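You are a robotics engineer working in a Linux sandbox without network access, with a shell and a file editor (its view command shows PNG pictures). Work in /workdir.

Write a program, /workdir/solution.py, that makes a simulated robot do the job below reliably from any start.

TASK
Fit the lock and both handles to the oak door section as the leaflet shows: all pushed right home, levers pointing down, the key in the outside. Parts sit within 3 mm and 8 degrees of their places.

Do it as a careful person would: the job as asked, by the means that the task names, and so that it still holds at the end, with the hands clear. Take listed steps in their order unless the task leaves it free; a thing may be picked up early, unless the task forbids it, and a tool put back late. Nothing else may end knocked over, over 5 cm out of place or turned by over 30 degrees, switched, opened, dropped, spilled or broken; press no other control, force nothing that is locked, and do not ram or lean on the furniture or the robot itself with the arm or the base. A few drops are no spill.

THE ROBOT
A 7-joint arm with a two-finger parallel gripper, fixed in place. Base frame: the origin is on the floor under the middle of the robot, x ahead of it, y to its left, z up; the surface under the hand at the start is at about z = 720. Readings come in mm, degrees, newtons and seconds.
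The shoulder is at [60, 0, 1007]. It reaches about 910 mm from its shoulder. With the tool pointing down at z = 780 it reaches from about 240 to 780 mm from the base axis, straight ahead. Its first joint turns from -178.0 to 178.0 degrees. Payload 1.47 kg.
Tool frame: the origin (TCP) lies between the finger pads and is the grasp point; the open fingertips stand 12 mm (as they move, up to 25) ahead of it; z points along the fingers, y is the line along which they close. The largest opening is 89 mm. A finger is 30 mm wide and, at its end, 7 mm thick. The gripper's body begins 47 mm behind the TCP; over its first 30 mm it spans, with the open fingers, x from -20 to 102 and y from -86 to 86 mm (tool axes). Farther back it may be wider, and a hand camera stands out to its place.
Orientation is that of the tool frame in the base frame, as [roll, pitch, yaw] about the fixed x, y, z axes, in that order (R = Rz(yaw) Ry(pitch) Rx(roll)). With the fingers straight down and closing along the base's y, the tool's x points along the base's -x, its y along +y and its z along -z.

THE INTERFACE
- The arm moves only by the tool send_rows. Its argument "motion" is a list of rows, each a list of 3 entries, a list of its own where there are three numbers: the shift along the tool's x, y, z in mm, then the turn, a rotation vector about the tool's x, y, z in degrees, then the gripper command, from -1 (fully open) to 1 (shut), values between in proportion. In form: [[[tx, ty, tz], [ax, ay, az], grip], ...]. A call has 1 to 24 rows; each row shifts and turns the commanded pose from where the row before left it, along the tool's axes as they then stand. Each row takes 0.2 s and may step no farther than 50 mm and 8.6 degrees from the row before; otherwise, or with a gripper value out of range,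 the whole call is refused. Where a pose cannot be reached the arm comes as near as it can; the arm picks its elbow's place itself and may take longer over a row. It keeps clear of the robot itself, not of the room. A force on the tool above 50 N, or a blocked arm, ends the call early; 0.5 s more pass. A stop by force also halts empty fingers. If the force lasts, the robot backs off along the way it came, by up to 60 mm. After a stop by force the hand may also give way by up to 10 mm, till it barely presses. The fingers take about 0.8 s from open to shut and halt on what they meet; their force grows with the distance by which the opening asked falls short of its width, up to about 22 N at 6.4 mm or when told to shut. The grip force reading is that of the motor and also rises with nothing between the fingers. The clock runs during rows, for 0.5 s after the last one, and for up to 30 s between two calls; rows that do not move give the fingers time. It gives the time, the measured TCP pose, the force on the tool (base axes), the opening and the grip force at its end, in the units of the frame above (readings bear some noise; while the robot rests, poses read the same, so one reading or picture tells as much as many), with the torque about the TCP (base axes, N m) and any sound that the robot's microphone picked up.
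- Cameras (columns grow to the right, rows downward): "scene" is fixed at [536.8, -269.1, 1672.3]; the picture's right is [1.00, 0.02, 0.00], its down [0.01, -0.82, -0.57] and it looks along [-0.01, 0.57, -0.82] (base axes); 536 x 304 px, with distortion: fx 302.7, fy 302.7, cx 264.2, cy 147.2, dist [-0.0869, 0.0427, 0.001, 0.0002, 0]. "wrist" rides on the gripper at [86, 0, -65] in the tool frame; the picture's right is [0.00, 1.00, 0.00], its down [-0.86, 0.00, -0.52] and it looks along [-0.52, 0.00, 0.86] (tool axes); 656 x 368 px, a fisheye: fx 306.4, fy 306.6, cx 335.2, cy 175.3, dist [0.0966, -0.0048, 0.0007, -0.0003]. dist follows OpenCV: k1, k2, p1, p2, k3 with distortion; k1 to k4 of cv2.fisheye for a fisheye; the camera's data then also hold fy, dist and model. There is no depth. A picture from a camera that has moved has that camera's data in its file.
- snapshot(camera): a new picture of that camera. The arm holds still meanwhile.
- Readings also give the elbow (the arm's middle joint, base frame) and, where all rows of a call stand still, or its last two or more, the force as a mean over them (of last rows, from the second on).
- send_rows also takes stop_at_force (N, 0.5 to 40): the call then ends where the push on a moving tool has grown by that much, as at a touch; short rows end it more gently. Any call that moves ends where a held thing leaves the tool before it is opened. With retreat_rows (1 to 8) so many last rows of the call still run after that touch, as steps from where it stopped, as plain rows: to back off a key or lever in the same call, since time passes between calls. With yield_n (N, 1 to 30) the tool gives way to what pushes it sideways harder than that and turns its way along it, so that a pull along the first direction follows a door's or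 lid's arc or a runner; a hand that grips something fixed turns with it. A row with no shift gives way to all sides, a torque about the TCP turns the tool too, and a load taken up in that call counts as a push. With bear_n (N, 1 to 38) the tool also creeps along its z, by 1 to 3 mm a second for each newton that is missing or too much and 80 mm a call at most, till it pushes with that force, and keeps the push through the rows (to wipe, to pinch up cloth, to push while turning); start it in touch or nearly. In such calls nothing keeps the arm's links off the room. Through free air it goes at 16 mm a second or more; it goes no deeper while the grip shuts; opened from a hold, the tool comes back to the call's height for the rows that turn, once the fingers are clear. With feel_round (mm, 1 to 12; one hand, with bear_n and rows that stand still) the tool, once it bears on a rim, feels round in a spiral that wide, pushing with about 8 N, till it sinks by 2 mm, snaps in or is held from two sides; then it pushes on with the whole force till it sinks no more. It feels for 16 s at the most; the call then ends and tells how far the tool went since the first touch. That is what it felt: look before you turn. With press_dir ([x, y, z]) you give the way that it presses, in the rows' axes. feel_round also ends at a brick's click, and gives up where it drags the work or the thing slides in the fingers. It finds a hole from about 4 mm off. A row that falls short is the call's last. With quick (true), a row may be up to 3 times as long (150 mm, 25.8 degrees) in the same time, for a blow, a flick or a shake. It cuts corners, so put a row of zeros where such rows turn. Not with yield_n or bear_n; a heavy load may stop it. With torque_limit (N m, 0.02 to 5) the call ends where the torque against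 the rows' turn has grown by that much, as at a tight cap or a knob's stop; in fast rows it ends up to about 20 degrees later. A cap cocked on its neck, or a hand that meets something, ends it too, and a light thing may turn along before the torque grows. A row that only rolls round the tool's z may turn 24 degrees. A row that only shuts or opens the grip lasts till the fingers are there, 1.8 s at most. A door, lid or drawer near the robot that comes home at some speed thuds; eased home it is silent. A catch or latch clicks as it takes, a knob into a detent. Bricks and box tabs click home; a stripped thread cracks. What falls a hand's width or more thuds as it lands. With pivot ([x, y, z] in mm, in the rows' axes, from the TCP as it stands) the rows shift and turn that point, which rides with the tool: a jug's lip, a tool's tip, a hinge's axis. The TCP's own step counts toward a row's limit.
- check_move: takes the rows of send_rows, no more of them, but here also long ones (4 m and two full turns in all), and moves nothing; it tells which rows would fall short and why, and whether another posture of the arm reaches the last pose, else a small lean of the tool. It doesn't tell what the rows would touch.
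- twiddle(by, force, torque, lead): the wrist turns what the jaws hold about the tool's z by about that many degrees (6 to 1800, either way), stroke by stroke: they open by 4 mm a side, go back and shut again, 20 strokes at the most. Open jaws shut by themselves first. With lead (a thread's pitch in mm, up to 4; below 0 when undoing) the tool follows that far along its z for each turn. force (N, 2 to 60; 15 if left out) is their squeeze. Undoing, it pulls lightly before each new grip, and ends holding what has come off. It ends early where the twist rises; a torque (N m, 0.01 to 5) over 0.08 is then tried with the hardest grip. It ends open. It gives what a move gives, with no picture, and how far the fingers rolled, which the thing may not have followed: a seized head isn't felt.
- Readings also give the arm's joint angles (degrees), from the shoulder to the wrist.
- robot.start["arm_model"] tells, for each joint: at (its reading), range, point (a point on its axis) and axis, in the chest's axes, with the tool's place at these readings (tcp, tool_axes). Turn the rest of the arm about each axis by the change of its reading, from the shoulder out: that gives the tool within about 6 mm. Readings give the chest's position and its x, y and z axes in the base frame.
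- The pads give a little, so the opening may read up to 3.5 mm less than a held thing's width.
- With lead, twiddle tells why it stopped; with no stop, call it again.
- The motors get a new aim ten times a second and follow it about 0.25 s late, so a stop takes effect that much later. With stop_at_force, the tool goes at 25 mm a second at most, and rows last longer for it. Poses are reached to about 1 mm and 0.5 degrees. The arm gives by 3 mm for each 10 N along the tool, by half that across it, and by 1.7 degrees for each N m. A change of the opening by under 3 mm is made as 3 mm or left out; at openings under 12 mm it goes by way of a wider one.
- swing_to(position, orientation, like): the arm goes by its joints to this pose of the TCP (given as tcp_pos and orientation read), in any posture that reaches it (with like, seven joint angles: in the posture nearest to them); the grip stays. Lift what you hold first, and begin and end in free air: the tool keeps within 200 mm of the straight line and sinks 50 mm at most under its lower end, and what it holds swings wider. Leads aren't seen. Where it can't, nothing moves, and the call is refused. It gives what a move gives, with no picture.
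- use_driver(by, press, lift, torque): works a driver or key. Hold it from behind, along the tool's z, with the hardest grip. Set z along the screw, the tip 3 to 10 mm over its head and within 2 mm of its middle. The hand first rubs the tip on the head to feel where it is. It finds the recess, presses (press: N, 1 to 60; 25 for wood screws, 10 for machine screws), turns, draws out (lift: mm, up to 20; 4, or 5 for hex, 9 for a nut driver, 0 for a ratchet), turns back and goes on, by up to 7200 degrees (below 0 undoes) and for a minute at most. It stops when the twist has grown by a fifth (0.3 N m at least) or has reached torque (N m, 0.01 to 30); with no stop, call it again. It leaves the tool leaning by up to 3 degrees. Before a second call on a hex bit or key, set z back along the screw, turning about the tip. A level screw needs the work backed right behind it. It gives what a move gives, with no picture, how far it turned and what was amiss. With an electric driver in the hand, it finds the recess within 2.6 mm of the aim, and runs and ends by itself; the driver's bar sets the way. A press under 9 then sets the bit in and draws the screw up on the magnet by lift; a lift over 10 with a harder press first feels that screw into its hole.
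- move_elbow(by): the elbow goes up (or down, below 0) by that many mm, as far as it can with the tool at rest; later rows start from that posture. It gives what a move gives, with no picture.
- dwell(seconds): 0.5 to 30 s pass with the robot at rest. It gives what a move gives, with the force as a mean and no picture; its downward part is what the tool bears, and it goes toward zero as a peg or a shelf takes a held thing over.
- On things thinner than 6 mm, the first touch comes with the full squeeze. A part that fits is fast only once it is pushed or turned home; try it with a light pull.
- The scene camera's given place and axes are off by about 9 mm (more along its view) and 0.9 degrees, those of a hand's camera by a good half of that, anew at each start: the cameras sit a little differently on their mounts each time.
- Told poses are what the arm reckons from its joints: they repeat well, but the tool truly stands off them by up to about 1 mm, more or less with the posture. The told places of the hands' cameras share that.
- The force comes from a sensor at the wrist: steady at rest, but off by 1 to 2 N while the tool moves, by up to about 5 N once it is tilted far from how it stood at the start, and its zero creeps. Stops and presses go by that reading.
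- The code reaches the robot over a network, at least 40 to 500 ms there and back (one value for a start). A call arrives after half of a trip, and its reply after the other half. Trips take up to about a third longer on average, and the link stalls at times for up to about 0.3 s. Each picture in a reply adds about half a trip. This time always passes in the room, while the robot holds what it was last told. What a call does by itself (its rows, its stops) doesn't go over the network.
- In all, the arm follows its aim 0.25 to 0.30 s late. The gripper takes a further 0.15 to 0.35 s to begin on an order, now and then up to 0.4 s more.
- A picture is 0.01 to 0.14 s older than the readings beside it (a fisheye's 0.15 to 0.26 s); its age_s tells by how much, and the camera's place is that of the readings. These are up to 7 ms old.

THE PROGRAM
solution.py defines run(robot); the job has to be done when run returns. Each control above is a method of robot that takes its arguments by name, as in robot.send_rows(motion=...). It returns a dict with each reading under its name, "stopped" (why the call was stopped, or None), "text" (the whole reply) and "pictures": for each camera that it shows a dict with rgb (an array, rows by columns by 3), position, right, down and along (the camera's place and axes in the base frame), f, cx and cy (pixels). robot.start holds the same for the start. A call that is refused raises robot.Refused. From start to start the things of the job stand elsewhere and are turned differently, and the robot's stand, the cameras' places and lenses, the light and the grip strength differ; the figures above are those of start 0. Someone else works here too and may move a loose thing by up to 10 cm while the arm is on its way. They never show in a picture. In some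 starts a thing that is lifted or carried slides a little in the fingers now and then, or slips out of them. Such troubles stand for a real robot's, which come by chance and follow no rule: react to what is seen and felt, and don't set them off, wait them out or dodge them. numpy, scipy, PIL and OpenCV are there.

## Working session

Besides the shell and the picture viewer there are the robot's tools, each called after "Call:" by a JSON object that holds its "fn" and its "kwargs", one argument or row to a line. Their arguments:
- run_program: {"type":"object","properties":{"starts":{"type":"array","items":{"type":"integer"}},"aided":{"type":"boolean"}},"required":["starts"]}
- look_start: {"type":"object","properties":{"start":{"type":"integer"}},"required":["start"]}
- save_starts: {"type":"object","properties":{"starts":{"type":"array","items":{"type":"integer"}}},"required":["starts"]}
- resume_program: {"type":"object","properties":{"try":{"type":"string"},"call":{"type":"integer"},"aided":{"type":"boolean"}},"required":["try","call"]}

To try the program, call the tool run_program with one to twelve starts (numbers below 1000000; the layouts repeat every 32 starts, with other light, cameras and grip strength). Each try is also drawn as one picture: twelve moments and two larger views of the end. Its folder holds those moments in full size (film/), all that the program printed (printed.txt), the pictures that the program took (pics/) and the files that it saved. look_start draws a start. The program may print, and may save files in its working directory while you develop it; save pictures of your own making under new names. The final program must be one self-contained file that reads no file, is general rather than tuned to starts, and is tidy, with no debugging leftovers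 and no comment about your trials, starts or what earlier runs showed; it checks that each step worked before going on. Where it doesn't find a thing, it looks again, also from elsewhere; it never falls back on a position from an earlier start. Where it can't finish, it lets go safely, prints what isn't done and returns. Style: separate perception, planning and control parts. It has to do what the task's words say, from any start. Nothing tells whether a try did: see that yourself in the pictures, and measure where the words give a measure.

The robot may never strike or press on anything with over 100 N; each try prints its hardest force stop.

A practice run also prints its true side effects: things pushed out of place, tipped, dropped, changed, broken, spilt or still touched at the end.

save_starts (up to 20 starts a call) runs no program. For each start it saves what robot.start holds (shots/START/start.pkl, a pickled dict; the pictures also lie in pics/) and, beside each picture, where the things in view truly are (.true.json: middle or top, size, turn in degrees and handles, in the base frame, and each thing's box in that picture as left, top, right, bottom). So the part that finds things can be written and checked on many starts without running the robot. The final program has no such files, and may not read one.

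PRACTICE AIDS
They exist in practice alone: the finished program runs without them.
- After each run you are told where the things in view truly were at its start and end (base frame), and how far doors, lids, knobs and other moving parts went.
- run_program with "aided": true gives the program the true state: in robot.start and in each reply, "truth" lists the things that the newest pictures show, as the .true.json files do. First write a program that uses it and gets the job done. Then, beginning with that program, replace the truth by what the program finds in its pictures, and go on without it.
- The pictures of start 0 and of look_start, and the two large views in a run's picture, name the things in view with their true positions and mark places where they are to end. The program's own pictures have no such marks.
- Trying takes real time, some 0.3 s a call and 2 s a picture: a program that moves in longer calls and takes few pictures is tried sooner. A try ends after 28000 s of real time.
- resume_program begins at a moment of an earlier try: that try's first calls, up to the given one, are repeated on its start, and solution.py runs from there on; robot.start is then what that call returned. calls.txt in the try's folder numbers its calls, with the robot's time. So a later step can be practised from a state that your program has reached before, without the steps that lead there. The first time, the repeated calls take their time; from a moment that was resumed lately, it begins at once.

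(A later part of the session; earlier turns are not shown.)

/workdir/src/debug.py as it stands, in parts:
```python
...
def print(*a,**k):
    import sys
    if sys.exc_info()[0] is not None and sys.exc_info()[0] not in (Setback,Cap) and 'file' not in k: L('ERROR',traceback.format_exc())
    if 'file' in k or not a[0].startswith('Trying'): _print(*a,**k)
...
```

```bash
cd /workdir && awk '/== key at/{f=1} f' runs/053_start100/log.txt | cut -c1-220 | head -90; echo ------; awk '/== key at/{f=1} f' runs/053_start155/log.txt | cut -c1-220 | head -90
```

```text
[725] == key at [ -63. -286.   27.] clock 1226 cpu 126 wall 1710
[733]  review 3 cylind 0.65 d2.5/0 key 0.67 d0.3/1 0s
[733]  plan HOME0 c1.1 take 0/-51 0.3 leave 0/-88 0.8 sh9 1s
[737]  confirm True [-0.4  0.4 -0.1 -0.   0.  -0.2] err [-0.4 -1.4 -0.1]
[739]  confirm True [-0.1 -0.1 -0.2  0.   0.   0. ] err [-0.4 -1.5 -0.4]
[741]  confirm True [ 0.1  0.3 -0.  -0.   0.  -0.1] err [-0.6 -1.3 -0.4]
[744]  held 0.47 w25.2 [-0.5  0.2 -0.1 -0.1 -0.   0.2] err [-1.7 -0.4 -0.4]  
[746]  held 0.51 w25.2 [-0.1  0.2 -0.2 -0.1 -0.   0.1] err [-1.8 -0.1 -0.5]  
[746]  picked F [-0.2  0.5 -0.9]
[746]  carry HOME0 c0.8 take - leave 0/-88 0.8 sh9
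[748]  held 0.53 w24.8 [-0.  0. -0.  0. -0.  0.] err [ 0.2 -0.5 -0.3]  
[757]   touch 0.6 2.60 
[761]  held 0.51 w24.8 [ 0.  -0.1  0.  -0.  -0.  -0. ] err [-0.6 -0.4 -0.3]  
[761]   reg [ 0.  -0.6  0.2]
[761]   anchor [ 0.3  0.1 -0. ]
[761]   aim [ 0.3  0.8 -0.2] [ 0.2 -0.  -0. ]
[762]   lead 30.4 -> 29.5 F [ 0.2  0.4 -0.9] off [ 0.3  0.8 -0.2]
[763]  held 0.45 w24.8 [ 0.  -0.1  0.1  0.  -0.  -0.1] err [-0.4 -0.6 -0.5]  
[763]   reg [ 0.5 -0.8  0.2]
[763]   anchor [ 0.5  0.1 -0. ]
[763]   aim [ 0.1  0.9 -0.1] [ 0.1  0.  -0. ]
[766]   lead 9.0 -> 9.5 F [ 0.5  0.8 -1. ] off [ 0.1  0.9 -0.1]
[770]   touch 1.5 0.40 
[785]   reg [-0.1  0.5 -0.4]
[785]   reg [-0.3 -1.1  0.6]
[785]   reg [-1.2 -0.3 -0.2]
[785]   reg [-0.5  0.3  0.3]
[785]  inspect 4 lever0 0.56 -1.2(2.2) keyhol0 0.48 -0.2(1.1) cylind0 0.57 5.2(6.6) key0 0.54 -10.2(-7.7) keyhol1 0.61 -6.0(-7.2) lock0 0.67 -0.1(0.2) lever1 0.50 -0.4(-0.9) rose1 0.52 0.1(-1.7) rose0 0.57 0.4(2.1) PROUD
[785]  push cylinder 10
[790]   reg [-0.9 -0.8 -0.8]
[793]   press 10 moved [ -0.6 -12.7   0.2] left [0.6 0.2 0.3]
[806]   reg [ 0.3  0.3 -0.1]
[806]   reg [0.1 0.  0. ]
[806]   reg [-1.  -0.7 -0.4]
[806]   reg [-0.4 -0.6 -0.8]
[806]  inspect 4 lever0 0.54 -1.2(2.2) keyhol0 0.59 -4.5(-3.2) key0 0.43 -16.8(-14.8) keyhol1 0.56 -1.1(-2.9) lock0 0.65 0.1(0.2) lever1 0.49 -0.4(-0.2) rose1 0.55 0.1(-1.7) rose0 0.58 0.7(2.1) PROUD ['keyhole plate', 'k
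[806]  push keyhole plate 10
[812]   reg [-0.4 -0.2 -0.3]
[816]   slide stop 8.9 short F [ 0.1 -0.4 -0.5]
[817]   press 10 moved [-0.5 12.2  0.3] left [ 0.4  3.  -0.1]
[819]  push key 10
[823]   reg [ 0.5 -0.2 -0.1]
[827]   press 10 moved [ 0.1 14.7 -0.5] left [-0.  -0.4  0.5]
[840]   reg [-0.5  0.3 -0.7]
[840]   reg [ 0.1 -0.8  0.4]
[840]   reg [-1.  -0.2 -0.6]
[840]   reg [-0.1 -0.6  0.4]
[840]  inspect 4 lever0 0.56 -1.3(2.2) keyhol0 0.49 0.3(1.1) cylind0 0.51 5.6(7.3) key0 0.44 -11.5(-9.1) keyhol1 0.60 -6.5(-8.6) lock0 0.65 0.1(0.2) lever1 0.49 -0.6(-0.2) rose1 0.52 0.2(-1.7) rose0 0.56 0.6(2.1) PROUD [
[840]  push cylinder 10
[843]   reg [-0.8 -0.1  0.2]
[846]   press 10 moved [  0.3 -13.8   0.1] left [-0.6 -0.4 -0.2]
[847]    stop: None F [ 0.   0.4 -0.6] ['heard: thud']
[859]   reg [0.2 0.5 0.3]
[859]   reg [ 0.1 -0.   0.1]
[859]   reg [-0.9 -0.5 -0.9]
[859]   reg [-0.7 -0.6 -1. ]
[859]  inspect 4 lever0 0.55 -1.3(2.2) keyhol0 0.54 -5.3(-3.2) key0 0.26 9.1(-113.7) keyhol1 0.54 -1.0(-2.2) lock0 0.65 0.1(0.2) lever1 0.45 -0.6(-0.9) rose1 0.54 0.1(-1.7) rose0 0.57 0.6(2.1) PROUD ['keyhole plate'] LOS
[859]  push keyhole plate 10
[865]   reg [-0.2 -0.3 -0.3]
[869]   slide stop 9.3 short F [-0.2 -0.2 -0.5]
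[870]   press 10 moved [-0.1 12.8  0.3] left [ 0.2  3.2 -0.5]
[883]   reg [-0.6 -0.1 -0.3]
[883]   reg [ 0.2 -0.1  1.4]
[883]   reg [-1.2 -0.5 -0.6]
[883]   reg [-0.8 -0.1 -0.8]
[883]  inspect 4 lever0 0.54 -1.2(2.2) keyhol0 0.50 -0.3(1.1) cylind0 0.65 0.4(1.7) key0 0.27 8.9(-113.7) keyhol1 0.57 -0.9(-2.2) lock0 0.66 -0.1(0.2) lever1 0.51 -0.5(-0.9) rose1 0.55 0.2(-1.7) rose0 0.56 0.6(2.1) PROUD
[895]   reg [0.1 0.8 0. ]
[895]   reg [ 0.2 -0.5  2.1]
[895]   reg [-1.  -0.2 -0.7]
[895]   reg [-0.6 -0.4 -1.1]
[895]  inspect 4 lever0 0.53 -1.3(2.2) keyhol0 0.52 0.4(1.1) cylind0 0.64 0.4(1.7) key0 0.29 9.0(-113.7) keyhol1 0.56 -1.1(-2.2) lock0 0.66 -0.1(0.2) lever1 0.49 -0.6(-0.9) rose1 0.57 0.2(-1.7) rose0 0.58 0.7(2.1) PROUD 
[895]  route None 0s q [ 60.9  51.4  -1.8  35.  -11.9 105.7 -49.2]
[895] END clock 1489 cpu 143 wall 1973
------
[760] == key at [ -91. -294.   29.] clock 1296 cpu 125 wall 1777
[769]  review 3 cylind 0.68 d0.6/0 key 0.73 d1.4/0 0s
[769]  plan HOME0 c1.1 take 0/-59 0.3 leave 0/-82 0.8 sh9 1s
[773]  confirm True [-0.   0.2 -0.1  0.  -0.   0.3] err [-0.3  0.9  0.4]
[775]  confirm True [-0.2 -0.1 -0.1  0.   0.   0.2] err [-0.5  0.8  0.3]
[777]  confirm True [-0.4  0.1  0.2  0.1  0.   0.2] err [-0.8  0.6  0.5]
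[780]  held 0.48 w24.8 [-0.4  0.1 -0.2 -0.1 -0.  -0.1] err [-0.4  1.2  0.5]  
[782]  held 0.50 w24.8 [-0.1  0.2 -0.2 -0.1 -0.  -0.1] err [-0.2  1.1  0.4]  
[782]  picked F [-0.6 -0.8 -0.7]
[782]  carry HOME0 c0.8 take - leave 0/-81 0.8 sh9
[784]  held 0.53 w24.8 [-0.   0.1 -0.1 -0.  -0.  -0.1] err [-0.5  1.3  0.2]  
[792]   touch 0.6 3.30 
[796]  held 0.48 w24.8 [ 0.  -0.1  0.   0.   0.  -0. ] err [-0.2  1.1  0.3]  
[796]   reg [ 0.3 -0.2  0.2]
[796]   anchor [ 0.1  0.2 -0. ]
[796]   aim [-0.1  0.5 -0. ] [ 0.2 -0.2 -0.1]
[798]  held 0.51 w24.8 [-0.  -0.1  0.   0.   0.  -0. ] err [-0.8  1.1 -0. ]  
[798]   reg [ 0.5 -0.2  0. ]
[798]   anchor [0.1 0.4 0. ]
[798]   aim [-0.3  0.6  0. ] [ 0.1 -0.2 -0.1]
[801]   lead 9.0 -> 8.2 F [-0.8 -0.1 -0.4] off [-0.3  0.6  0. ]
[805]   touch 1.5 1.50 
[818]   reg [ 0.1 -0.2 -0.8]
[818]   reg [-0.4 -0.4 -1.6]
[818]   reg [-0.1 -0.3  0.2]
[818]   reg [ 0.4 -0.8  1.2]
[818]  inspect 4 keyhol1 0.73 -6.1(-6.1) cylind0 0.65 5.9(5.5) key0 0.65 -9.1(-8.8) keyhol0 0.57 -0.4(-0.0) lock0 0.72 0.1(0.6) lever1 0.54 -0.3(2.0) lever0 0.58 -1.5(-0.6) rose0 0.65 0.5(0.1) rose1 0.64 0.1(0.3) PROUD [
[818]  push cylinder 10
[823]   reg [0.1 0.6 0.2]
[826]   press 10 moved [ -0.1 -13.6  -0.4] left [-0.3 -0.4  0.1]
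[837]   reg [ 0.2 -0.4  0.3]
[837]   reg [-0.1  0.2 -1.8]
[837]   reg [-0.2 -0.2 -0.3]
[837]   reg [ 0.1 -0.7  0.4]
[837]  inspect 4 keyhol1 0.64 -0.4(-0.4) cylind0 0.52 -0.4(-0.1) key0 0.59 -15.5(-15.2) keyhol0 0.59 -5.9(-5.7) lock0 0.72 0.0(0.6) lever1 0.55 -0.3(2.0) lever0 0.58 -1.5(-0.6) rose0 0.67 0.5(0.1) rose1 0.62 0.2(0.3) PRO
[837]  push key 10
[841]   reg [ 0.2 -0.3 -0.2]
[844]   press 10 moved [ 0.2 12.8  0.9] left [-0.2  0.2 -0.1]
[846]  push keyhole plate 10
[850]   reg [ 0.2 -0.3 -0.1]
[853]   slide stop 6.2 short F [-0.8 -1.1 -0.6]
[854]   press 10 moved [-0.5 13.6 -0. ] left [0.5 3.1 0.1]
[856]  push lever 10
[860]   reg [-0.3 -0.3 -0.4]
[863]   press 10 moved [-0.6  4.9  0.3] left [ 0.3 -0.2  0.5]
[874]   reg [-0.5 -0.5 -0.6]
[874]   reg [-0.1 -0.4 -0.6]
[874]   reg [ 0.7 -0.  -0.3]
[874]   reg [ 0.1 -0.8  0.3]
[874]  inspect 4 keyhol1 0.71 -6.1(-6.1) cylind0 0.64 5.7(4.8) key0 0.60 -9.4(-9.5) keyhol0 0.59 -0.0(-0.0) lock0 0.72 0.0(0.6) lever1 0.57 -1.1(0.5) lever0 0.61 -0.7(0.8) rose0 0.67 0.7(0.1) rose1 0.59 0.0(0.3) PROUD ['
[874]  push cylinder 10
[877]   reg [ 0.3 -0.1  0.1]
[881]   press 10 moved [ -0.2 -13.6   0.6] left [ 0.   0.4 -0. ]
[892]   reg [ 0.5 -0.3  0.3]
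[892]   reg [ 0. -0. -1.]
[892]   reg [ 0.2 -0.2 -0.1]
[892]   reg [ 0.1 -1.5  0.9]
[892]  inspect 4 keyhol1 0.61 -0.1(-0.4) cylind0 0.53 -4.6(-0.8) key0 0.43 -18.0(-16.6) keyhol0 0.66 -5.9(-5.7) lock0 0.72 0.1(0.6) lever1 0.54 -1.1(0.5) lever0 0.58 -0.8(0.8) rose0 0.67 0.4(0.1) rose1 0.63 0.1(0.3) PROU
[892]  push cylinder 16
[896]   reg [ 0.2 -0.2 -0.2]
[897]   slide stop 3.1 short F [-0.5  0.1 -0.1]
[907]   reg [ 0.1 -0.6 -0.2]
[907]   reg [ 0.1  0.1 -0.6]
[907]   reg [-0.   0.   0.4]
[907]   reg [-0.1 -1.1 -0.3]
[907]  inspect 4 keyhol1 0.61 -0.4(-0.4) key0 0.42 -18.6(-17.3) keyhol0 0.66 -5.7(-5.7) lock0 0.72 0.1(0.6) lever1 0.55 -1.0(0.5) lever0 0.61 -0.8(0.8) rose0 0.67 0.5(0.1) rose1 0.60 0.1(0.3) PROUD ['key', 'keyhole plate
[907]  push key 10
[911]   reg [ 0.5 -0.4  0.1]
[914]   press 10 moved [ 0.1 13.5  2. ] left [-0.1 -0.2 -1.3]
[916]  push keyhole plate 10
[920]   reg [ 0.3 -0.5 -0.1]
[923]   slide stop 7.0 short F [-0.3 -0.9 -0.9]
[924]   press 10 moved [-0.4 13.2  0.7] left [ 0.4  3.6 -0.6]
[935]   reg [-0.5 -0.1 -0.8]
[935]   reg [ 0.5  0.  -0. ]
[935]   reg [-0.3 -0.1  0.5]
[935]   reg [-0.  -1.3  0.2]
[935]  inspect 4 keyhol1 0.69 -5.8(-5.4) cylind0 0.61 4.8(4.1) key0 0.45 -15.8(-12.4) keyhol0 0.61 0.4(-0.0) lock0 0.72 0.0(0.6) lever1 0.56 -1.0(0.5) lever0 0.59 -0.9(0.8) rose0 0.66 0.4(0.1) rose1 0.60 -0.3(0.3) PROUD 
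[935]  push cylinder 25
[940]   reg [0.6 0.5 0.3]
[943]   press 25 moved [  0.2 -12.3   0.1] left [-0.2 -0.1  0.1]
[944]    stop: None F [-0.3 -0.1 -1. ] ['heard: thud']
[954]   reg [ 0.4 -0.4  0.3]
[954]   reg [-0.3  0.  -1.8]
[954]   reg [-0.1  0.  -0.1]
[954]   reg [ 0.1 -0.7  0.4]
[954]  inspect 4 keyhol1 0.61 -0.4(-0.4) cylind0 0.61 -3.0(-0.8) key0 0.31 22.3(-60.8) keyhol0 0.66 -4.5(-4.2) lock0 0.72 -0.0(0.6) lever1 0.54 -1.1(0.5) lever0 0.59 -0.8(0.8) rose0 0.68 0.5(0.1) rose1 0.63 0.2(0.3) PROU
[963]   reg [ 0.1 -0.4  0.1]
[963]   reg [-0.1 -0.5 -0. ]
[963]   reg [ 0.1 -0.   0. ]
```

```bash
cd /workdir && for d in runs/053_start*; do echo "## $d"; awk '/== key at/{f=1} f' $d/log.txt | grep -E "aim|lead|touch|inspect|push|press" | python3 -c "
import sys,re
for l in list(sys.stdin)[:14]:
    l=l.strip()
    if 'inspect' in l:
        print('   ',l.split()[0],'inspect',' '.join(re.findall(r'(?:key0|cylind0|keyhol\d) \S+ \S+',l)))
    else: print('   ',l[:110])
"; done | cut -c1-160
```

```text
## runs/053_start100
    [757]   touch 0.6 2.60
    [761]   aim [ 0.3  0.8 -0.2] [ 0.2 -0.  -0. ]
    [762]   lead 30.4 -> 29.5 F [ 0.2  0.4 -0.9] off [ 0.3  0.8 -0.2]
    [763]   aim [ 0.1  0.9 -0.1] [ 0.1  0.  -0. ]
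    [766]   lead 9.0 -> 9.5 F [ 0.5  0.8 -1. ] off [ 0.1  0.9 -0.1]
    [770]   touch 1.5 0.40
    [785] inspect keyhol0 0.48 -0.2(1.1) cylind0 0.57 5.2(6.6) key0 0.54 -10.2(-7.7) keyhol1 0.61 -6.0(-7.2)
    [785]  push cylinder 10
    [793]   press 10 moved [ -0.6 -12.7   0.2] left [0.6 0.2 0.3]
    [806] inspect keyhol0 0.59 -4.5(-3.2) key0 0.43 -16.8(-14.8) keyhol1 0.56 -1.1(-2.9)
    [806]  push keyhole plate 10
    [817]   press 10 moved [-0.5 12.2  0.3] left [ 0.4  3.  -0.1]
    [819]  push key 10
    [827]   press 10 moved [ 0.1 14.7 -0.5] left [-0.  -0.4  0.5]
## runs/053_start128
    [800]   touch 0.6 3.50
    [804]   aim [-0.  -0.6 -0.2] [0.3 0.1 0.1]
    [806]   aim [-0.2 -0.5 -0.1] [0.2 0.  0.2]
    [809]   lead 9.0 -> 9.1 F [-0.3  0.1  0.1] off [-0.2 -0.5 -0.1]
    [813]   touch 1.5 1.20
    [827] inspect keyhol0 0.52 -0.6(-0.2) cylind0 0.64 0.7(0.3) key0 0.66 -10.6(-10.5) keyhol1 0.57 -0.9(-0.9)
    [827]  push key 10
    [836]   press 10 moved [-0.2 13.4  0.8] left [ 0.   0.2 -0.2]
    [848] inspect keyhol0 0.55 -0.4(-0.2) cylind0 0.63 1.2(1.8) key0 0.65 -4.8(-4.8) keyhol1 0.62 -1.7(-2.3)
    [848]  push key 10
    [855]   press 10 moved [ 0.1 12.4  0.8] left [-0.5 -0.1 -0.4]
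    [857]  push keyhole plate 10
    [868]   press 10 moved [-0.4 -9.6  0.2] left [-0.1 -2.6 -0.4]
    [880] inspect keyhol0 0.52 -0.4(-0.2) cylind0 0.57 1.5(1.8) key0 0.68 0.0(0.1) keyhol1 0.54 0.1(-0.2)
## runs/053_start129
    [907]   touch 0.6 4.10
    [911]   aim [-0.5 -0.7 -0.8] [ 0.1 -0.1  0. ]
    [913]   aim [-0.7 -0.7 -0.7] [ 0.2 -0.   0.1]
    [916]   lead 9.0 -> 9.0 F [ 0.2  0.1 -0.5] off [-0.7 -0.7 -0.7]
    [919]   touch 1.5 1.10
    [932] inspect keyhol0 0.51 -1.2(55.4) cylind0 0.64 -0.9(-0.6) key0 0.68 -11.5(-10.7) keyhol1 0.54 -0.3(-1.4)
    [932]  push key 10
    [942]   press 10 moved [-0.4 13.4 -0.1] left [ 0.3  0.1 -0.3]
    [953] inspect keyhol0 0.47 -0.7(56.1) cylind0 0.63 -0.4(0.8) key0 0.67 -5.7(-5.0) keyhol1 0.55 -0.8(-2.1)
    [953]  push key 10
    [961]   press 10 moved [-0.2 13.1  0.4] left [0.3 0.1 0.1]
    [972] inspect keyhol0 0.43 -0.5(56.1) cylind0 0.61 -0.1(0.8) key0 0.67 -0.5(0.6) keyhol1 0.56 -0.9(-2.1)
    [982] inspect keyhol0 0.44 -0.4(56.1) cylind0 0.60 0.1(0.8) key0 0.66 -0.6(0.6) keyhol1 0.57 -1.0(-2.1)
## runs/053_start130
    [1005]   touch 0.6 3.80
    [1009]   aim [-0.3  0.5  0.2] [ 0.1 -0.   0.1]
    [1011]   aim [-0.1  0.3  0.2] [-0.1  0.   0.1]
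    [1014]   lead 9.0 -> 8.9 F [-0.8  0.6  0.3] off [-0.1  0.3  0.2]
    [1018]   touch 1.5 0.80
    [1031] inspect keyhol0 0.59 -1.2(-1.0) keyhol1 0.64 -0.7(-0.8) cylind0 0.69 0.0(-0.4) key0 0.68 -10.3(-9.8)
    [1031]  push spindle 10
    [1049] inspect keyhol0 0.58 -1.4(-1.0) keyhol1 0.63 -0.7(-0.8) cylind0 0.67 -0.1(-0.4) key0 0.70 -10.4(-9.8)
    [1049]  push key 10
    [1057]   press 10 moved [-0.5 13.9 -1.1] left [0.  0.  0.7]
    [1059]  push lever 10
    [1065]   press 10 moved [0.4 9.5 0.7] left [-0.3  3.9 -0.8]
    [1067]  push lever 10
    [1073]  push rose 10
## runs/053_start131
    [1155]   touch 0.6 3.30
    [1159]   aim [-0.2  0.8 -0.2] [ 0.2 -0.1  0.2]
    [1161]   aim [-0.1  0.4 -0. ] [0.2 0.  0.1]
    [1164]   lead 9.0 -> 9.5 F [ 0.8 -0.3  0.1] off [-0.1  0.4 -0. ]
    [1168]   touch 1.5 0.90
    [1180] inspect keyhol1 0.66 -1.1(-0.8) cylind0 0.62 0.9(0.8) key0 0.67 -10.3(-10.5) keyhol0 0.55 -0.4(-0.2)
    [1180]  push key 10
    [1190]   press 10 moved [-0.1 14.5 -1. ] left [ 0.4 -0.6  0.2]
    [1200] inspect keyhol1 0.68 -5.0(-4.8) key0 0.67 -3.9(-4.5) keyhol0 0.52 -0.3(-0.2)
    [1200]  push keyhole plate 10
    [1208]   press 10 moved [ -0.6 -13.3  -0. ] left [ 0.7 -3.1 -0.1]
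    [1210]  push key 10
    [1220]   press 10 moved [-0.2 12.1  0.5] left [ 0.3  0.1 -0.4]
    [1230] inspect keyhol1 0.53 -0.5(0.2) cylind0 0.54 4.9(4.8) key0 0.67 -0.4(-0.5) keyhol0 0.54 -0.2(-0.2)
## runs/053_start132
    [895]   touch 0.6 3.70
    [899]   aim [-0.5  0.6 -0.2] [ 0.2 -0.1 -0.2]
    [901]   aim [-0.7  0.9 -0.2] [ 0.1 -0.1 -0.1]
    [904]   lead 9.0 -> 8.8 F [ 0.9 -1.5 -1.3] off [-0.7  0.9 -0.2]
    [907]   touch 1.5 1.00
    [921] inspect keyhol1 0.63 -0.3(-0.5) cylind0 0.67 0.2(0.7) key0 0.72 -9.7(-9.5) keyhol0 0.53 -0.8(0.1)
    [921]  push lever 10
    [929]   press 10 moved [0.1 4.  0.4] left [-0.1  0.1  0.1]
    [931]  push key 10
    [936]   press 10 moved [ 0.1 14.6  1. ] left [-0.2 -0.2 -0.1]
    [948] inspect keyhol1 0.64 -0.6(-0.5) cylind0 0.61 0.5(0.7) key0 0.69 -2.8(-2.4) keyhol0 0.52 -0.6(0.1)
    [948]  push key 10
    [955]   press 10 moved [-0.2 10.8 -0.4] left [-0.  -0.3  0.2]
    [967] inspect keyhol1 0.66 -1.0(-1.9) cylind0 0.60 0.8(1.4) key0 0.70 0.4(1.1) keyhol0 0.53 -0.4(0.8)
## runs/053_start144
    [810]   touch 0.6 3.20
    [814]   aim [-0.4  0.4 -0. ] [ 0.2 -0.2 -0.3]
    [816]   aim [-0.6  0.3  0.1] [ 0.1 -0.2 -0.2]
    [819]   lead 9.0 -> 9.0 F [-0.2  0.   0.2] off [-0.6  0.3  0.1]
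    [823]   touch 1.5 1.10
    [836] inspect keyhol1 0.64 -0.4(-1.3) cylind0 0.62 -0.1(0.3) key0 0.68 -10.4(-9.9) keyhol0 0.58 -0.9(-0.7)
    [836]  push key 10
    [845]   press 10 moved [ 1.  14.2  0.2] left [-0.3 -0.2 -0.1]
    [856] inspect keyhol1 0.64 -0.6(-1.3) cylind0 0.65 0.0(0.3) key0 0.67 -3.8(-2.9) keyhol0 0.55 -0.9(-0.7)
    [856]  push key 10
    [864]   press 10 moved [ 0.5 12.   0.3] left [ 0.1 -0.3 -0.4]
    [875] inspect keyhol1 0.66 -1.4(-2.3) cylind0 0.64 0.8(1.3) key0 0.65 0.4(1.1) keyhol0 0.54 -0.5(0.3)
    [884] inspect keyhol1 0.67 -1.5(-2.3) cylind0 0.64 0.9(1.3) key0 0.64 0.6(1.1) keyhol0 0.55 -0.3(0.3)
    [884]  push keyhole plate 10
## runs/053_start145
    [941]   touch 0.6 2.80
    [945]   aim [-0.7 -0.5  0.1] [ 0.2 -0.2 -0.2]
    [947]   aim [-0.4 -0.7  0.2] [ 0.2 -0.2 -0.3]
    [950]   lead 9.0 -> 8.7 F [0.6 0.3 0.2] off [-0.4 -0.7  0.2]
    [954]   touch 1.5 1.00
    [968] inspect keyhol0 0.60 -0.7(-0.4) cylind0 0.64 -0.2(-1.3) key0 0.69 -9.8(-10.0) keyhol1 0.67 -0.6(-0.0)
    [968]  push key 10
    [977]   press 10 moved [ 0.1 13.9  0.1] left [-0.3  0.   0. ]
    [979]  push lever 10
    [984]   press 10 moved [0.3 4.5 0.1] left [ 0.1  0.1 -0. ]
    [996] inspect keyhol0 0.57 -0.5(-0.4) cylind0 0.66 0.1(-1.3) key0 0.69 -3.8(-4.3) keyhol1 0.67 -0.6(-0.0)
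    [996]  push key 10
    [1004]   press 10 moved [-0.5 12.1  0.3] left [ 0.1 -0.4 -0.2]
    [1016] inspect keyhol0 0.54 -0.3(-0.4) cylind0 0.66 0.7(0.1) key0 0.67 0.2(-0.1) keyhol1 0.69 -1.5(-1.4)
## runs/053_start147
    [1029]   touch 0.6 2.80
    [1033]   aim [ 0.2 -0.9 -0. ] [ 0.2  0.  -0. ]
    [1035]   aim [ 0.2 -1.1  0. ] [ 0.1 -0.  -0.1]
    [1038]   lead 9.0 -> 8.7 F [-0.4 -0.2 -0.1] off [ 0.2 -1.1  0. ]
    [1043]   touch 1.5 1.20
    [1058] inspect keyhol0 0.58 -0.6(-0.8) cylind0 0.57 -1.1(-1.6) key0 0.68 -11.1(-11.7) keyhol1 0.55 -0.3(0.3)
    [1058]  push key 10
    [1068]   press 10 moved [ 0.1 15.5  0.3] left [-0.1 -0.5 -0.6]
    [1081] inspect keyhol0 0.56 -0.2(-0.8) cylind0 0.61 0.0(-0.9) key0 0.70 -4.2(-4.7) keyhol1 0.57 -0.8(0.3)
    [1081]  push key 10
    [1088]   press 10 moved [ 0.  12.   0.4] left [-0.1 -0.1  0.2]
    [1101] inspect keyhol0 0.53 -0.1(-0.8) cylind0 0.58 0.5(-0.2) key0 0.66 0.0(-0.4) keyhol1 0.60 -1.8(-1.1)
    [1101]  push keyhole plate 10
    [1111]   press 10 moved [-0.6 -9.8  0.8] left [-0.1 -2.9 -0.1]
## runs/053_start154
    [846]   touch 0.6 3.50
    [850]   aim [-1.  -0.6  0.5] [ 0.3 -0.4 -0.1]
    [852]   aim [-0.7 -0.6  0.6] [ 0.2 -0.4 -0.1]
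    [855]   lead 9.0 -> 8.7 F [ 0.6  1.3 -1. ] off [-0.7 -0.6  0.6]
    [860]   touch 1.5 1.00
    [872] inspect keyhol1 0.60 -0.7(-1.3) keyhol0 0.57 -0.9(-0.6) cylind0 0.65 0.1(0.0) key0 0.65 -9.7(-8.7)
    [872]  push key 10
    [880]   press 10 moved [ 0.6 14.3  0.2] left [-0.1  0.1 -0.1]
    [890] inspect keyhol1 0.59 -0.9(-1.3) keyhol0 0.55 -0.9(-0.6) cylind0 0.65 0.3(0.0) key0 0.68 -4.1(-3.7)
    [890]  push key 10
    [896]   press 10 moved [ 0.5 12.9  0.3] left [-1.  -0.7 -0.4]
    [906] inspect keyhol1 0.60 -1.1(-1.3) keyhol0 0.52 -0.6(-0.6) cylind0 0.61 0.4(0.0) key0 0.66 -0.1(-0.2)
    [914] inspect keyhol1 0.62 -1.0(-1.3) keyhol0 0.51 -0.6(-0.6) cylind0 0.60 0.4(0.0) key0 0.66 -0.2(-0.2)
## runs/053_start155
    [792]   touch 0.6 3.30
    [796]   aim [-0.1  0.5 -0. ] [ 0.2 -0.2 -0.1]
    [798]   aim [-0.3  0.6  0. ] [ 0.1 -0.2 -0.1]
    [801]   lead 9.0 -> 8.2 F [-0.8 -0.1 -0.4] off [-0.3  0.6  0. ]
    [805]   touch 1.5 1.50
    [818] inspect keyhol1 0.73 -6.1(-6.1) cylind0 0.65 5.9(5.5) key0 0.65 -9.1(-8.8) keyhol0 0.57 -0.4(-0.0)
    [818]  push cylinder 10
    [826]   press 10 moved [ -0.1 -13.6  -0.4] left [-0.3 -0.4  0.1]
    [837] inspect keyhol1 0.64 -0.4(-0.4) cylind0 0.52 -0.4(-0.1) key0 0.59 -15.5(-15.2) keyhol0 0.59 -5.9(-5.7)
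    [837]  push key 10
    [844]   press 10 moved [ 0.2 12.8  0.9] left [-0.2  0.2 -0.1]
    [846]  push keyhole plate 10
    [854]   press 10 moved [-0.5 13.6 -0. ] left [0.5 3.1 0.1]
    [856]  push lever 10
## runs/053_start159
    [788]   touch 0.6 4.30
    [792]   aim [-0.1 -1.3  0.5] [0.3 0.  0.2]
    [794]   aim [ 0.1 -1.2  0. ] [0.2 0.  0.2]
    [806]   touch 0.6 2.80
    [810]   aim [-0.1 -1.4  0.1] [0.3 0.  0.1]
    [812]   aim [-0.1 -1.   0.1] [0.3 0.1 0.1]
    [815]   lead 9.0 -> 8.8 F [ 0.6 -0.8  1. ] off [-0.1 -1.   0.1]
    [819]   touch 1.5 1.00
    [832] inspect keyhol0 0.56 -0.3(-0.7) cylind0 0.62 -0.5(-0.9) key0 0.68 -11.0(-11.7) keyhol1 0.58 -0.6(-0.4)
    [832]  push key 10
    [841]   press 10 moved [-0.1 14.2  0.8] left [ 0.3 -0.2 -0.2]
    [852] inspect keyhol0 0.56 -0.1(-0.7) cylind0 0.66 0.3(-0.2) key0 0.69 -4.8(-4.6) keyhol1 0.60 -1.0(-1.1)
    [852]  push key 10
    [860]   press 10 moved [ 0.5 12.4  0.6] left [-0.2  0.4 -0.2]
```

```bash
cd /workdir && cat src/kinds.py src/arm.py; sed -n 1,161p src/models.py | grep -n -i -A22 "def key\|def cylinder"
```

```text
class Kind:
    """A kind of thing: its shape, how it may lie, and where it belongs in the door.

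    twins are turns that leave the shape as it is, doubts are moves after which it looks much the same.
    A part goes in along entry, in its own frame, on or into its anchor; a through part may go either way.
    A wheel can stand anywhere on its rim.
    """

    def __init__(self, name, shape, attitudes=(np.eye(4),), twins=(), doubts=(), homes=(), holders=None,
                 entry=Y, anchor=None, through=False, wheel=False):
        self.name, self.shape, self.attitudes, self.doubts, self.homes = name, shape, attitudes, doubts, homes
        self.twins, self.holders = [np.eye(4), *twins], holders or {}
        self.entry, self.anchor, self.through, self.wheel = entry, anchor, through, wheel

    @cached_property
    def rests(self):
        return resting(self.shape, self.attitudes, np.clip(600 / self.shape.radius, 5, 15))

    @cached_property
    def tumbles(self):
        """Poses in which the thing touches a level top in any attitude at all."""
        ups = [up for up in VIEW_DIRECTIONS if all(apply(twin, up) @ (3, 2, 9) <= up @ (3, 2, 9) + 1 for twin in self.twins)]
        return resting(self.shape, [inv(frame((0, 0, 0), X, up)) for up in ups], 15)

    def levelled(self, T):
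        """The poses near T in which the thing rests as it does on a level top or in a holder."""
        ups = np.array([twin[:3, :3] @ attitude[2, :3] for attitude in (*self.attitudes, np.eye(4)) for twin in self.twins])
        if self.wheel:
            ups = np.r_[ups[np.abs(ups[:, 1]) > 0.1], [unit(T[2, :3] * (1, 0, 1))]]
        swings = np.cross(np.unique(ups[ups @ T[2, :3] > 0.96].round(4), axis=0), T[2, :3])
        return [T @ shift(self.shape.centre) @ twist([0, 0, 0, *np.degrees(swing)]) @ shift(-self.shape.centre) for swing in swings]


def both_faces(home):
    """A home on the door's outside, and the one opposite."""
    return [home, shift(home[:3, 3] * (1, -1, 1)) @ turn(Z, 180)]


def either_way(axis, *lengths):
    return [shift(sign * length * axis) for length in lengths for sign in (-1, 1)]


def common_holders(row):
    """Poses, on a board, of parts in the holders that both boards have."""
    return {LEVER: [shift(-105, row, 115) @ turn(Z, a) @ shift(0, 46.6, 0) for a in range(0, 360, 15)],
            PLATE: [shift(20, row, 25.4) @ turn(Z, a) for a in (0, 180)],
            ROSE: [shift(110, row, 25.4) @ turn(Z, a) @ shift(0, 4.9, 0) for a in (0, 180)]}


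LOCK = Kind("lock", lock_shape(), [np.eye(4), turn(X, 86.5), turn(X, -86.5)], doubts=[turn(Z, 180)], homes=[np.eye(4)], entry=-Z)
CYLINDER = Kind("cylinder", cylinder_shape(), [turn(Y, -8), turn(X, 90)], [turn(X, 180)], homes=[shift(-30, 0, -50)], through=True)
SPINDLE = Kind("spindle", spindle_shape(), doubts=either_way(Y, 5), homes=[shift(36, 0, -50)], through=True,
               twins=[turn(Z, a) @ turn(Y, b) for a in (0, 180) for b in (0, 90, 180, 270)][1:])
PLATE = Kind("keyhole plate", plate_shape(), [turn(X, 90), *(turn(Y, a) for a in range(-90, 91, 45))], [turn(X, 180)],
             [turn(Y, a) for a in range(45, 360, 45)], [shift(-38, -27, -50), shift(-38, 27, -50) @ turn(X, 180)],
             anchor=CYLINDER, wheel=True)
ROSE = Kind("rose", rose_shape(), [turn(X, 90), turn(X, -60), *(turn(Y, a) for a in range(0, 180, 45))], [turn(Y, 180)],
            [*(shift(0, -9.8, 0) @ turn(Z, 180) @ turn(Y, a) for a in range(0, 180, 45)), *(turn(Y, a) for a in range(30, 180, 30))],
            both_faces(shift(36, -22, -50)), wheel=True)
PEGS = add_pegs(Shape(2.5))
LOOK_ALIKES = {PLATE: (ROSE, shift(0, 4.9, 0)), ROSE: (PLATE, shift(0, -4.9, 0))}
LEVER = Kind("lever", lever_shape(), [turn(Y, 90), turn(Y, -90)], homes=both_faces(shift(36, -32, -50)),
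             doubts=[*either_way(Y, 7), *either_way(Z, 7, 15), *(shift(-46.6 * Y) @ turn(Z, a) @ shift(46.6 * Y) for a in range(45, 360, 45))],
             anchor=SPINDLE)
KEY = Kind("key", key_shape(), twins=[turn(Y, 180)], homes=[shift(-32, -33, -50)], anchor=CYLINDER)
PARTS = LOCK, LEVER, CYLINDER, SPINDLE, KEY, PLATE, ROSE       # the easiest to tell apart come first

DOOR = Kind("door", door_shape(), doubts=[turn(Z, 180), *either_way(X, 12, 24)])
BOARDS = (Kind("lock board", lock_board_shape(), doubts=[turn(Z, 180)],
               holders={**common_holders(-45), LOCK: [shift(30, 50, 74) @ turn(Z, a) for a in (0, 180)]}),
          Kind("cylinder board", cylinder_board_shape(), doubts=[turn(Z, 180)],
               holders={**common_holders(45), CYLINDER: [shift(48.1, -40, 22.8)], SPINDLE: [shift(115, -30, 18.4)],
                        KEY: [shift(-35, -26.7, 18.6)]}))
LEAFLETS = tuple(Kind("leaflet", leaflet_shape(*size), doubts=either_way(Y, 12, 25)) for size in ((235, 236), (193, 265)))


class Item(Thing):
    """A thing of a known kind: how well pictures bear it out, its home once it is fitted, and the grips and moves that failed on it."""

    def __init__(self, kind, T):
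        super().__init__(kind.shape, T)
        self.kind, self.support, self.home, self.failed, self.setbacks = kind, 0.0, None, [], 0
# =============================================================================
# Control: the arm, the hand and the hand camera
# =============================================================================

MOST_ROWS = 24


class Setback(Exception):
    """A step went wrong in a way that calls for a new look and a new plan."""


def told_pose(reply):
    return pose(Rotation.from_euler("xyz", reply["orientation"], degrees=True).as_matrix(), reply["tcp_pos"])


class Arm:
    """Moves the tool and keeps track of it: tool is where it is, goal where the motors were last told to take it."""

    def __init__(self, robot):
        self.robot, self.opening = robot, FULL_OPENING
        self.note(robot.start)
        view = robot.start["pictures"]["wrist"]
        self.mount = Mount(inv(self.tool) @ frame(view["position"], view["right"], view["along"]))

    def note(self, reply, goal=None, trust=0.0):
        """Take in the readings. A goal that was followed is kept, but drawn towards the measured pose by trust."""
        self.tool, self.q = told_pose(reply), np.array(reply["joint angles"], float)
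        self.width, self.force = max(0.0, reply["width"]), np.array(reply["wrist_force"], float)
        give = np.array([2.5, 1.0]) + np.array([0.8, 0.2]) * max(0, np.linalg.norm(self.force) - 2)
        followed = goal is not None and not reply["stopped"] and np.all(gap_between(goal, self.tool) < give)
        self.goal = blend(goal, self.tool, trust) if followed else self.tool

    def send(self, poses, **options):
        """One call through these poses; whether it ran to its end.

        The robot takes shifts in tenths of a mm, and its joints stick in short steps.
        """
        rows, goal = [], self.goal
        for T in poses:
            step = untwist(inv(goal) @ T)
            rows.append([step[:3].round(1).tolist(), step[3:].round(2).tolist(), 1 - 2 * self.opening / FULL_OPENING])
            goal = goal @ twist(rows[-1][0] + rows[-1][1])
        reply = self.robot.send_rows(motion=rows, **options)
        self.note(reply, None if "bear_n" in options else goal, 0.35 * (max(np.linalg.norm(row[0]) for row in rows) > 2))
        return not reply["stopped"]

    def follow(self, poses, **options):
        """Lead the tool through the poses and let it come to rest; whether it got there."""
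        poses = [T for A, B in zip([self.goal, *poses], [*poses, poses[-1]]) for T in in_steps(A, B, 44, 7.5)]
        while poses:
            poses[:1] = in_steps(self.goal, poses[0], 48, 8.3)
            batch, poses = poses[:MOST_ROWS], poses[MOST_ROWS:]
            if not self.send(batch, **options) or gap_between(self.tool, batch[-1])[0] > 20:
                return False
        return True

    def go(self, leg):
        """Go along a leg: by the joints if it gives a posture and that isn't refused; whether the tool got there."""
        if leg.posture is not None:
            goal = leg.poses[-1]
            angles = Rotation.from_matrix(goal[:3, :3]).as_euler("xyz", degrees=True)
            with contextlib.suppress(self.robot.Refused):
                self.note(self.robot.swing_to(position=goal[:3, 3].tolist(), orientation=angles.tolist(), like=leg.posture.tolist()))
                return gap_between(self.tool, goal)[0] < 20
        return self.follow(leg.poses)

    def slide(self, goal, step, force=None):
        """Go straight to the goal in steps of this length, or until the push grows by force."""
        return self.follow(in_steps(self.goal, goal, step, 3), **({"stop_at_force": force} if force else {}))

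    def press(self, goal, force):
        """Push straight on to the goal, making up for how the arm gives, or until the push has grown by force; then ease off."""
        way, unloaded, aim = unit((goal - self.goal)[:3, 3]), self.force, goal
        for _ in range(5):
            left = force - max(0, (unloaded - self.force) @ way)
            if left < 1 or not self.slide(aim, 1.0, left) or (goal - self.tool)[:3, 3] @ way < 0.5:
                break
            aim = raised(self.goal, ((goal - self.tool)[:3, 3] @ way) * way)
        self.slide(self.tool, 2)

    def touch_down(self, reach, force):
        """Sink by small steps until the tool is pushed up with this force; its pose then, or None."""
        start, unloaded = self.goal, self.force[2]
        for depth in np.arange(0.5, reach, 0.5):
            self.send([raised(start, -depth * Z)])
            if self.force[2] - unloaded > force:
                return self.tool
        return None

    def feel_in(self, way, width, force):
        """Bear on a rim along the way, feel round for the hole, and push on into it."""
        self.send([self.goal] * 2, bear_n=force, feel_round=width, press_dir=(way @ self.tool[:3, :3]).tolist())

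    def rest(self, rows):
        """Hold still for so many rows; the opening then."""
        self.send([self.goal] * rows)
        return self.width

    def open_to(self, opening):
        if abs(opening - self.opening) > 0.5:
            self.opening = min(opening, FULL_OPENING)
            self.send([self.goal])
            self.send([self.goal])

    def picture(self):
        return Picture(self.robot.snapshot(camera="wrist")["pictures"]["wrist"], self.tool, self.width, self.mount)
41:def keyhole(centre, radius, end, half):
42-    """The profile of a lock cylinder, its stem towards -x."""
43-    neck = np.degrees(np.arcsin(half / radius))
44-    return np.r_[arc(centre, radius, neck - 180, 180 - neck), [[end, centre[1] + half], [end, centre[1] - half]]]
45-
46-
47-def door_shape():
48-    """Origin on the upper edge; x towards the spindle's end, y from the outside to the inside."""
49-    shape = Shape(5).tint(YELLOW, (-110, 0, -20), (110, 0, -20), 16)
50-    shape.box(-135, 135, -64.8, 64.8, -DOOR_HEIGHT, -179.5).box(-120, 120, -22, 22, -180, -115, edges=False)
51-    shape.box(-119.7, 119.7, -22.1, 22.1, -115.2, 0).mark(rectangle(-95.5, 95.5, -11.2, 11.2), 0)
52-    for side in (-1, 1):
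53-        for outline in (arc((36, -50), 8.7), arc((17, -50), 3.25), arc((55, -50), 3.25), keyhole((-30, -50), 9.2, -55.3, 5.75)):
54-            shape.mark(outline, side * 22.1, ALONG_Y, 2.5)
55-        shape.mark(rectangle(-65.3, 5.3, -106.5, -88), side * 22.1, ALONG_Y)
56-        gusset = np.array([[22.1, -89.9], [31.9, -89.9], [60.5, -179.5], [22.1, -179.5]]) * (side, 1)
57-        shape.prism(gusset, 89.7, 112.2, ALONG_X).prism(gusset, -112.2, -89.7, ALONG_X)
58-    return shape
59-
60-
61-def board_shape(row):
62-    """A parts board with a lever block and two disc slots in a row at this y; origin on its top."""
63-    shape = Shape(5).tint(YELLOW, (-140, 0, 0), (140, 0, 0)).tint(YELLOW, (-60, -80, 0), (-60, 80, 0))
--
75:def cylinder_board_shape():
76-    shape = board_shape(45).box(-44, -26, -56, -28, 0, 14.5, edges=False)
77-    for x0, x1, y in ((19, 61, -60), (19, 61, -20), (98, 128, -60), (98, 128, 0)):
78-        shape.box(x0, x1, y - 4, y + 4, 0, 17.5, edges=False)
79-    return shape
80-
81-
82-def leaflet_shape(depth, height):
83-    """A leaflet on its stand; origin on the bench, the printed side towards -y."""
84-    foot, top = -depth / 2, depth / 2 - 37
85-    shape = Shape(8).tint(GREY, (-200, 0, 1), (200, 0, 1))
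86-    shape.prism([[foot, 0], [top, height], [top + 3, height - 2], [foot + 4, 0]], -210, 210, ALONG_X, edges=False)
87-    shape.box(-210, 210, foot, -foot, 0, 1.5, edges=False)
88-    shape.line([[-210, foot, 2], [-210, top, height], [210, top, height], [210, foot, 2], [-210, foot, 2]])
89-    shape.line([[-210, foot + 6, 2], [-210, -foot, 2], [210, -foot, 2], [210, foot + 6, 2]])
90-    rib = [[-foot - 10, 2], [foot + 0.72 * (top - foot) + 4, 0.72 * height], [foot + 5, 2]]
91-    for x in (-126, 126):
92-        shape.prism(rib, x - 1, x + 1, ALONG_X, edges=False).line(lift(np.array(rib[:2]), x, ALONG_X))
93-    return shape
94-
95-
96-def lock_shape():
97-    """Origin on the middle of the faceplate, the latch towards +x."""
--
106:def cylinder_shape():
107-    """Origin in the middle of the round part, the stem towards -x."""
108-    shape = Shape(2).tint(YELLOW, (-12, -25, 0), (-12, 25, 0), 16)
109-    shape.rod((0, 0), 8.27, -32.8, 32.8, ALONG_Y).box(-24.6, -6.7, -32.8, 32.8, -4.87, 4.87)
110-    for side in (-1, 1):
111-        shape.line(lift(arc((0, 0), 8.27, -140, 140), side * 4.7, ALONG_Y))
112-        shape.mark(rectangle(-6.25, 2.3, -1.1, 1.1), side * 32.8, ALONG_Y, 1)
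113-    return shape
114-
115-
116-def spindle_shape():
117-    shape = Shape(4).tint(GREY, (0, -48, 0), (0, 48, 0), 12)
118-    section = np.concatenate([np.array([[4, -3.2], [4, 3.2]]) @ turn(Z, angle)[:2, :2].T for angle in range(0, 360, 90)])
119-    shape.prism(section, -53.8, 53.8, ALONG_Y, edges=False).box(-2.9, 2.9, -54.9, 54.9, -2.9, 2.9, edges=False)
120-    for plane, side in itertools.product((ALONG_Z, ALONG_Z @ turn(Y, 90)), (-1, 1)):
121-        shape.mark(rectangle(-3.2, 3.2, -53.8, 53.8), side * 4, plane)
122-    for side in (-1, 1):
123-        shape.mark(rectangle(-2.9, 2.9, -2.9, 2.9), side * 54.9, ALONG_Y, 2)
124-    return shape
125-
126-
127-def plate_shape():
128-    shape = Shape(2.5).tint(GREY, (-12, 0, 15), (12, 0, 15), 6).tint(GREY, (-12, 0, -15), (12, 0, -15), 6)
--
153:def key_shape():
154-    """Origin at the shoulder, the blade towards +y."""
155-    corners = (((7, -5.5), 0), ((-7, -5.5), 90), ((-7, -21.4), 180), ((7, -21.4), 270))
156-    bow = np.concatenate([arc(centre, 5.45, angle, angle + 90, 4) for centre, angle in corners])
157-    shape = Shape(2).tint(RED, (-7, -6, 0), (-7, -21, 0)).tint(RED, (7, -6, 0), (7, -21, 0)).prism(bow, -3.9, 3.9, edges=False)
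158-    for z in (-3.9, 3.9):
159-        shape.mark(bow, z).mark(arc((0, -19.7), 2.1), z)
160-    shape.box(-4.3, 4.4, 0, 25.4, -1, 1, edges=False).line([[4.5, 0, 0], [4.5, 4, 0]])
161-    return shape.line([[-4.3, 0, 0], [-4.3, 22.4, 0], [0, 25.4, 0]])
```

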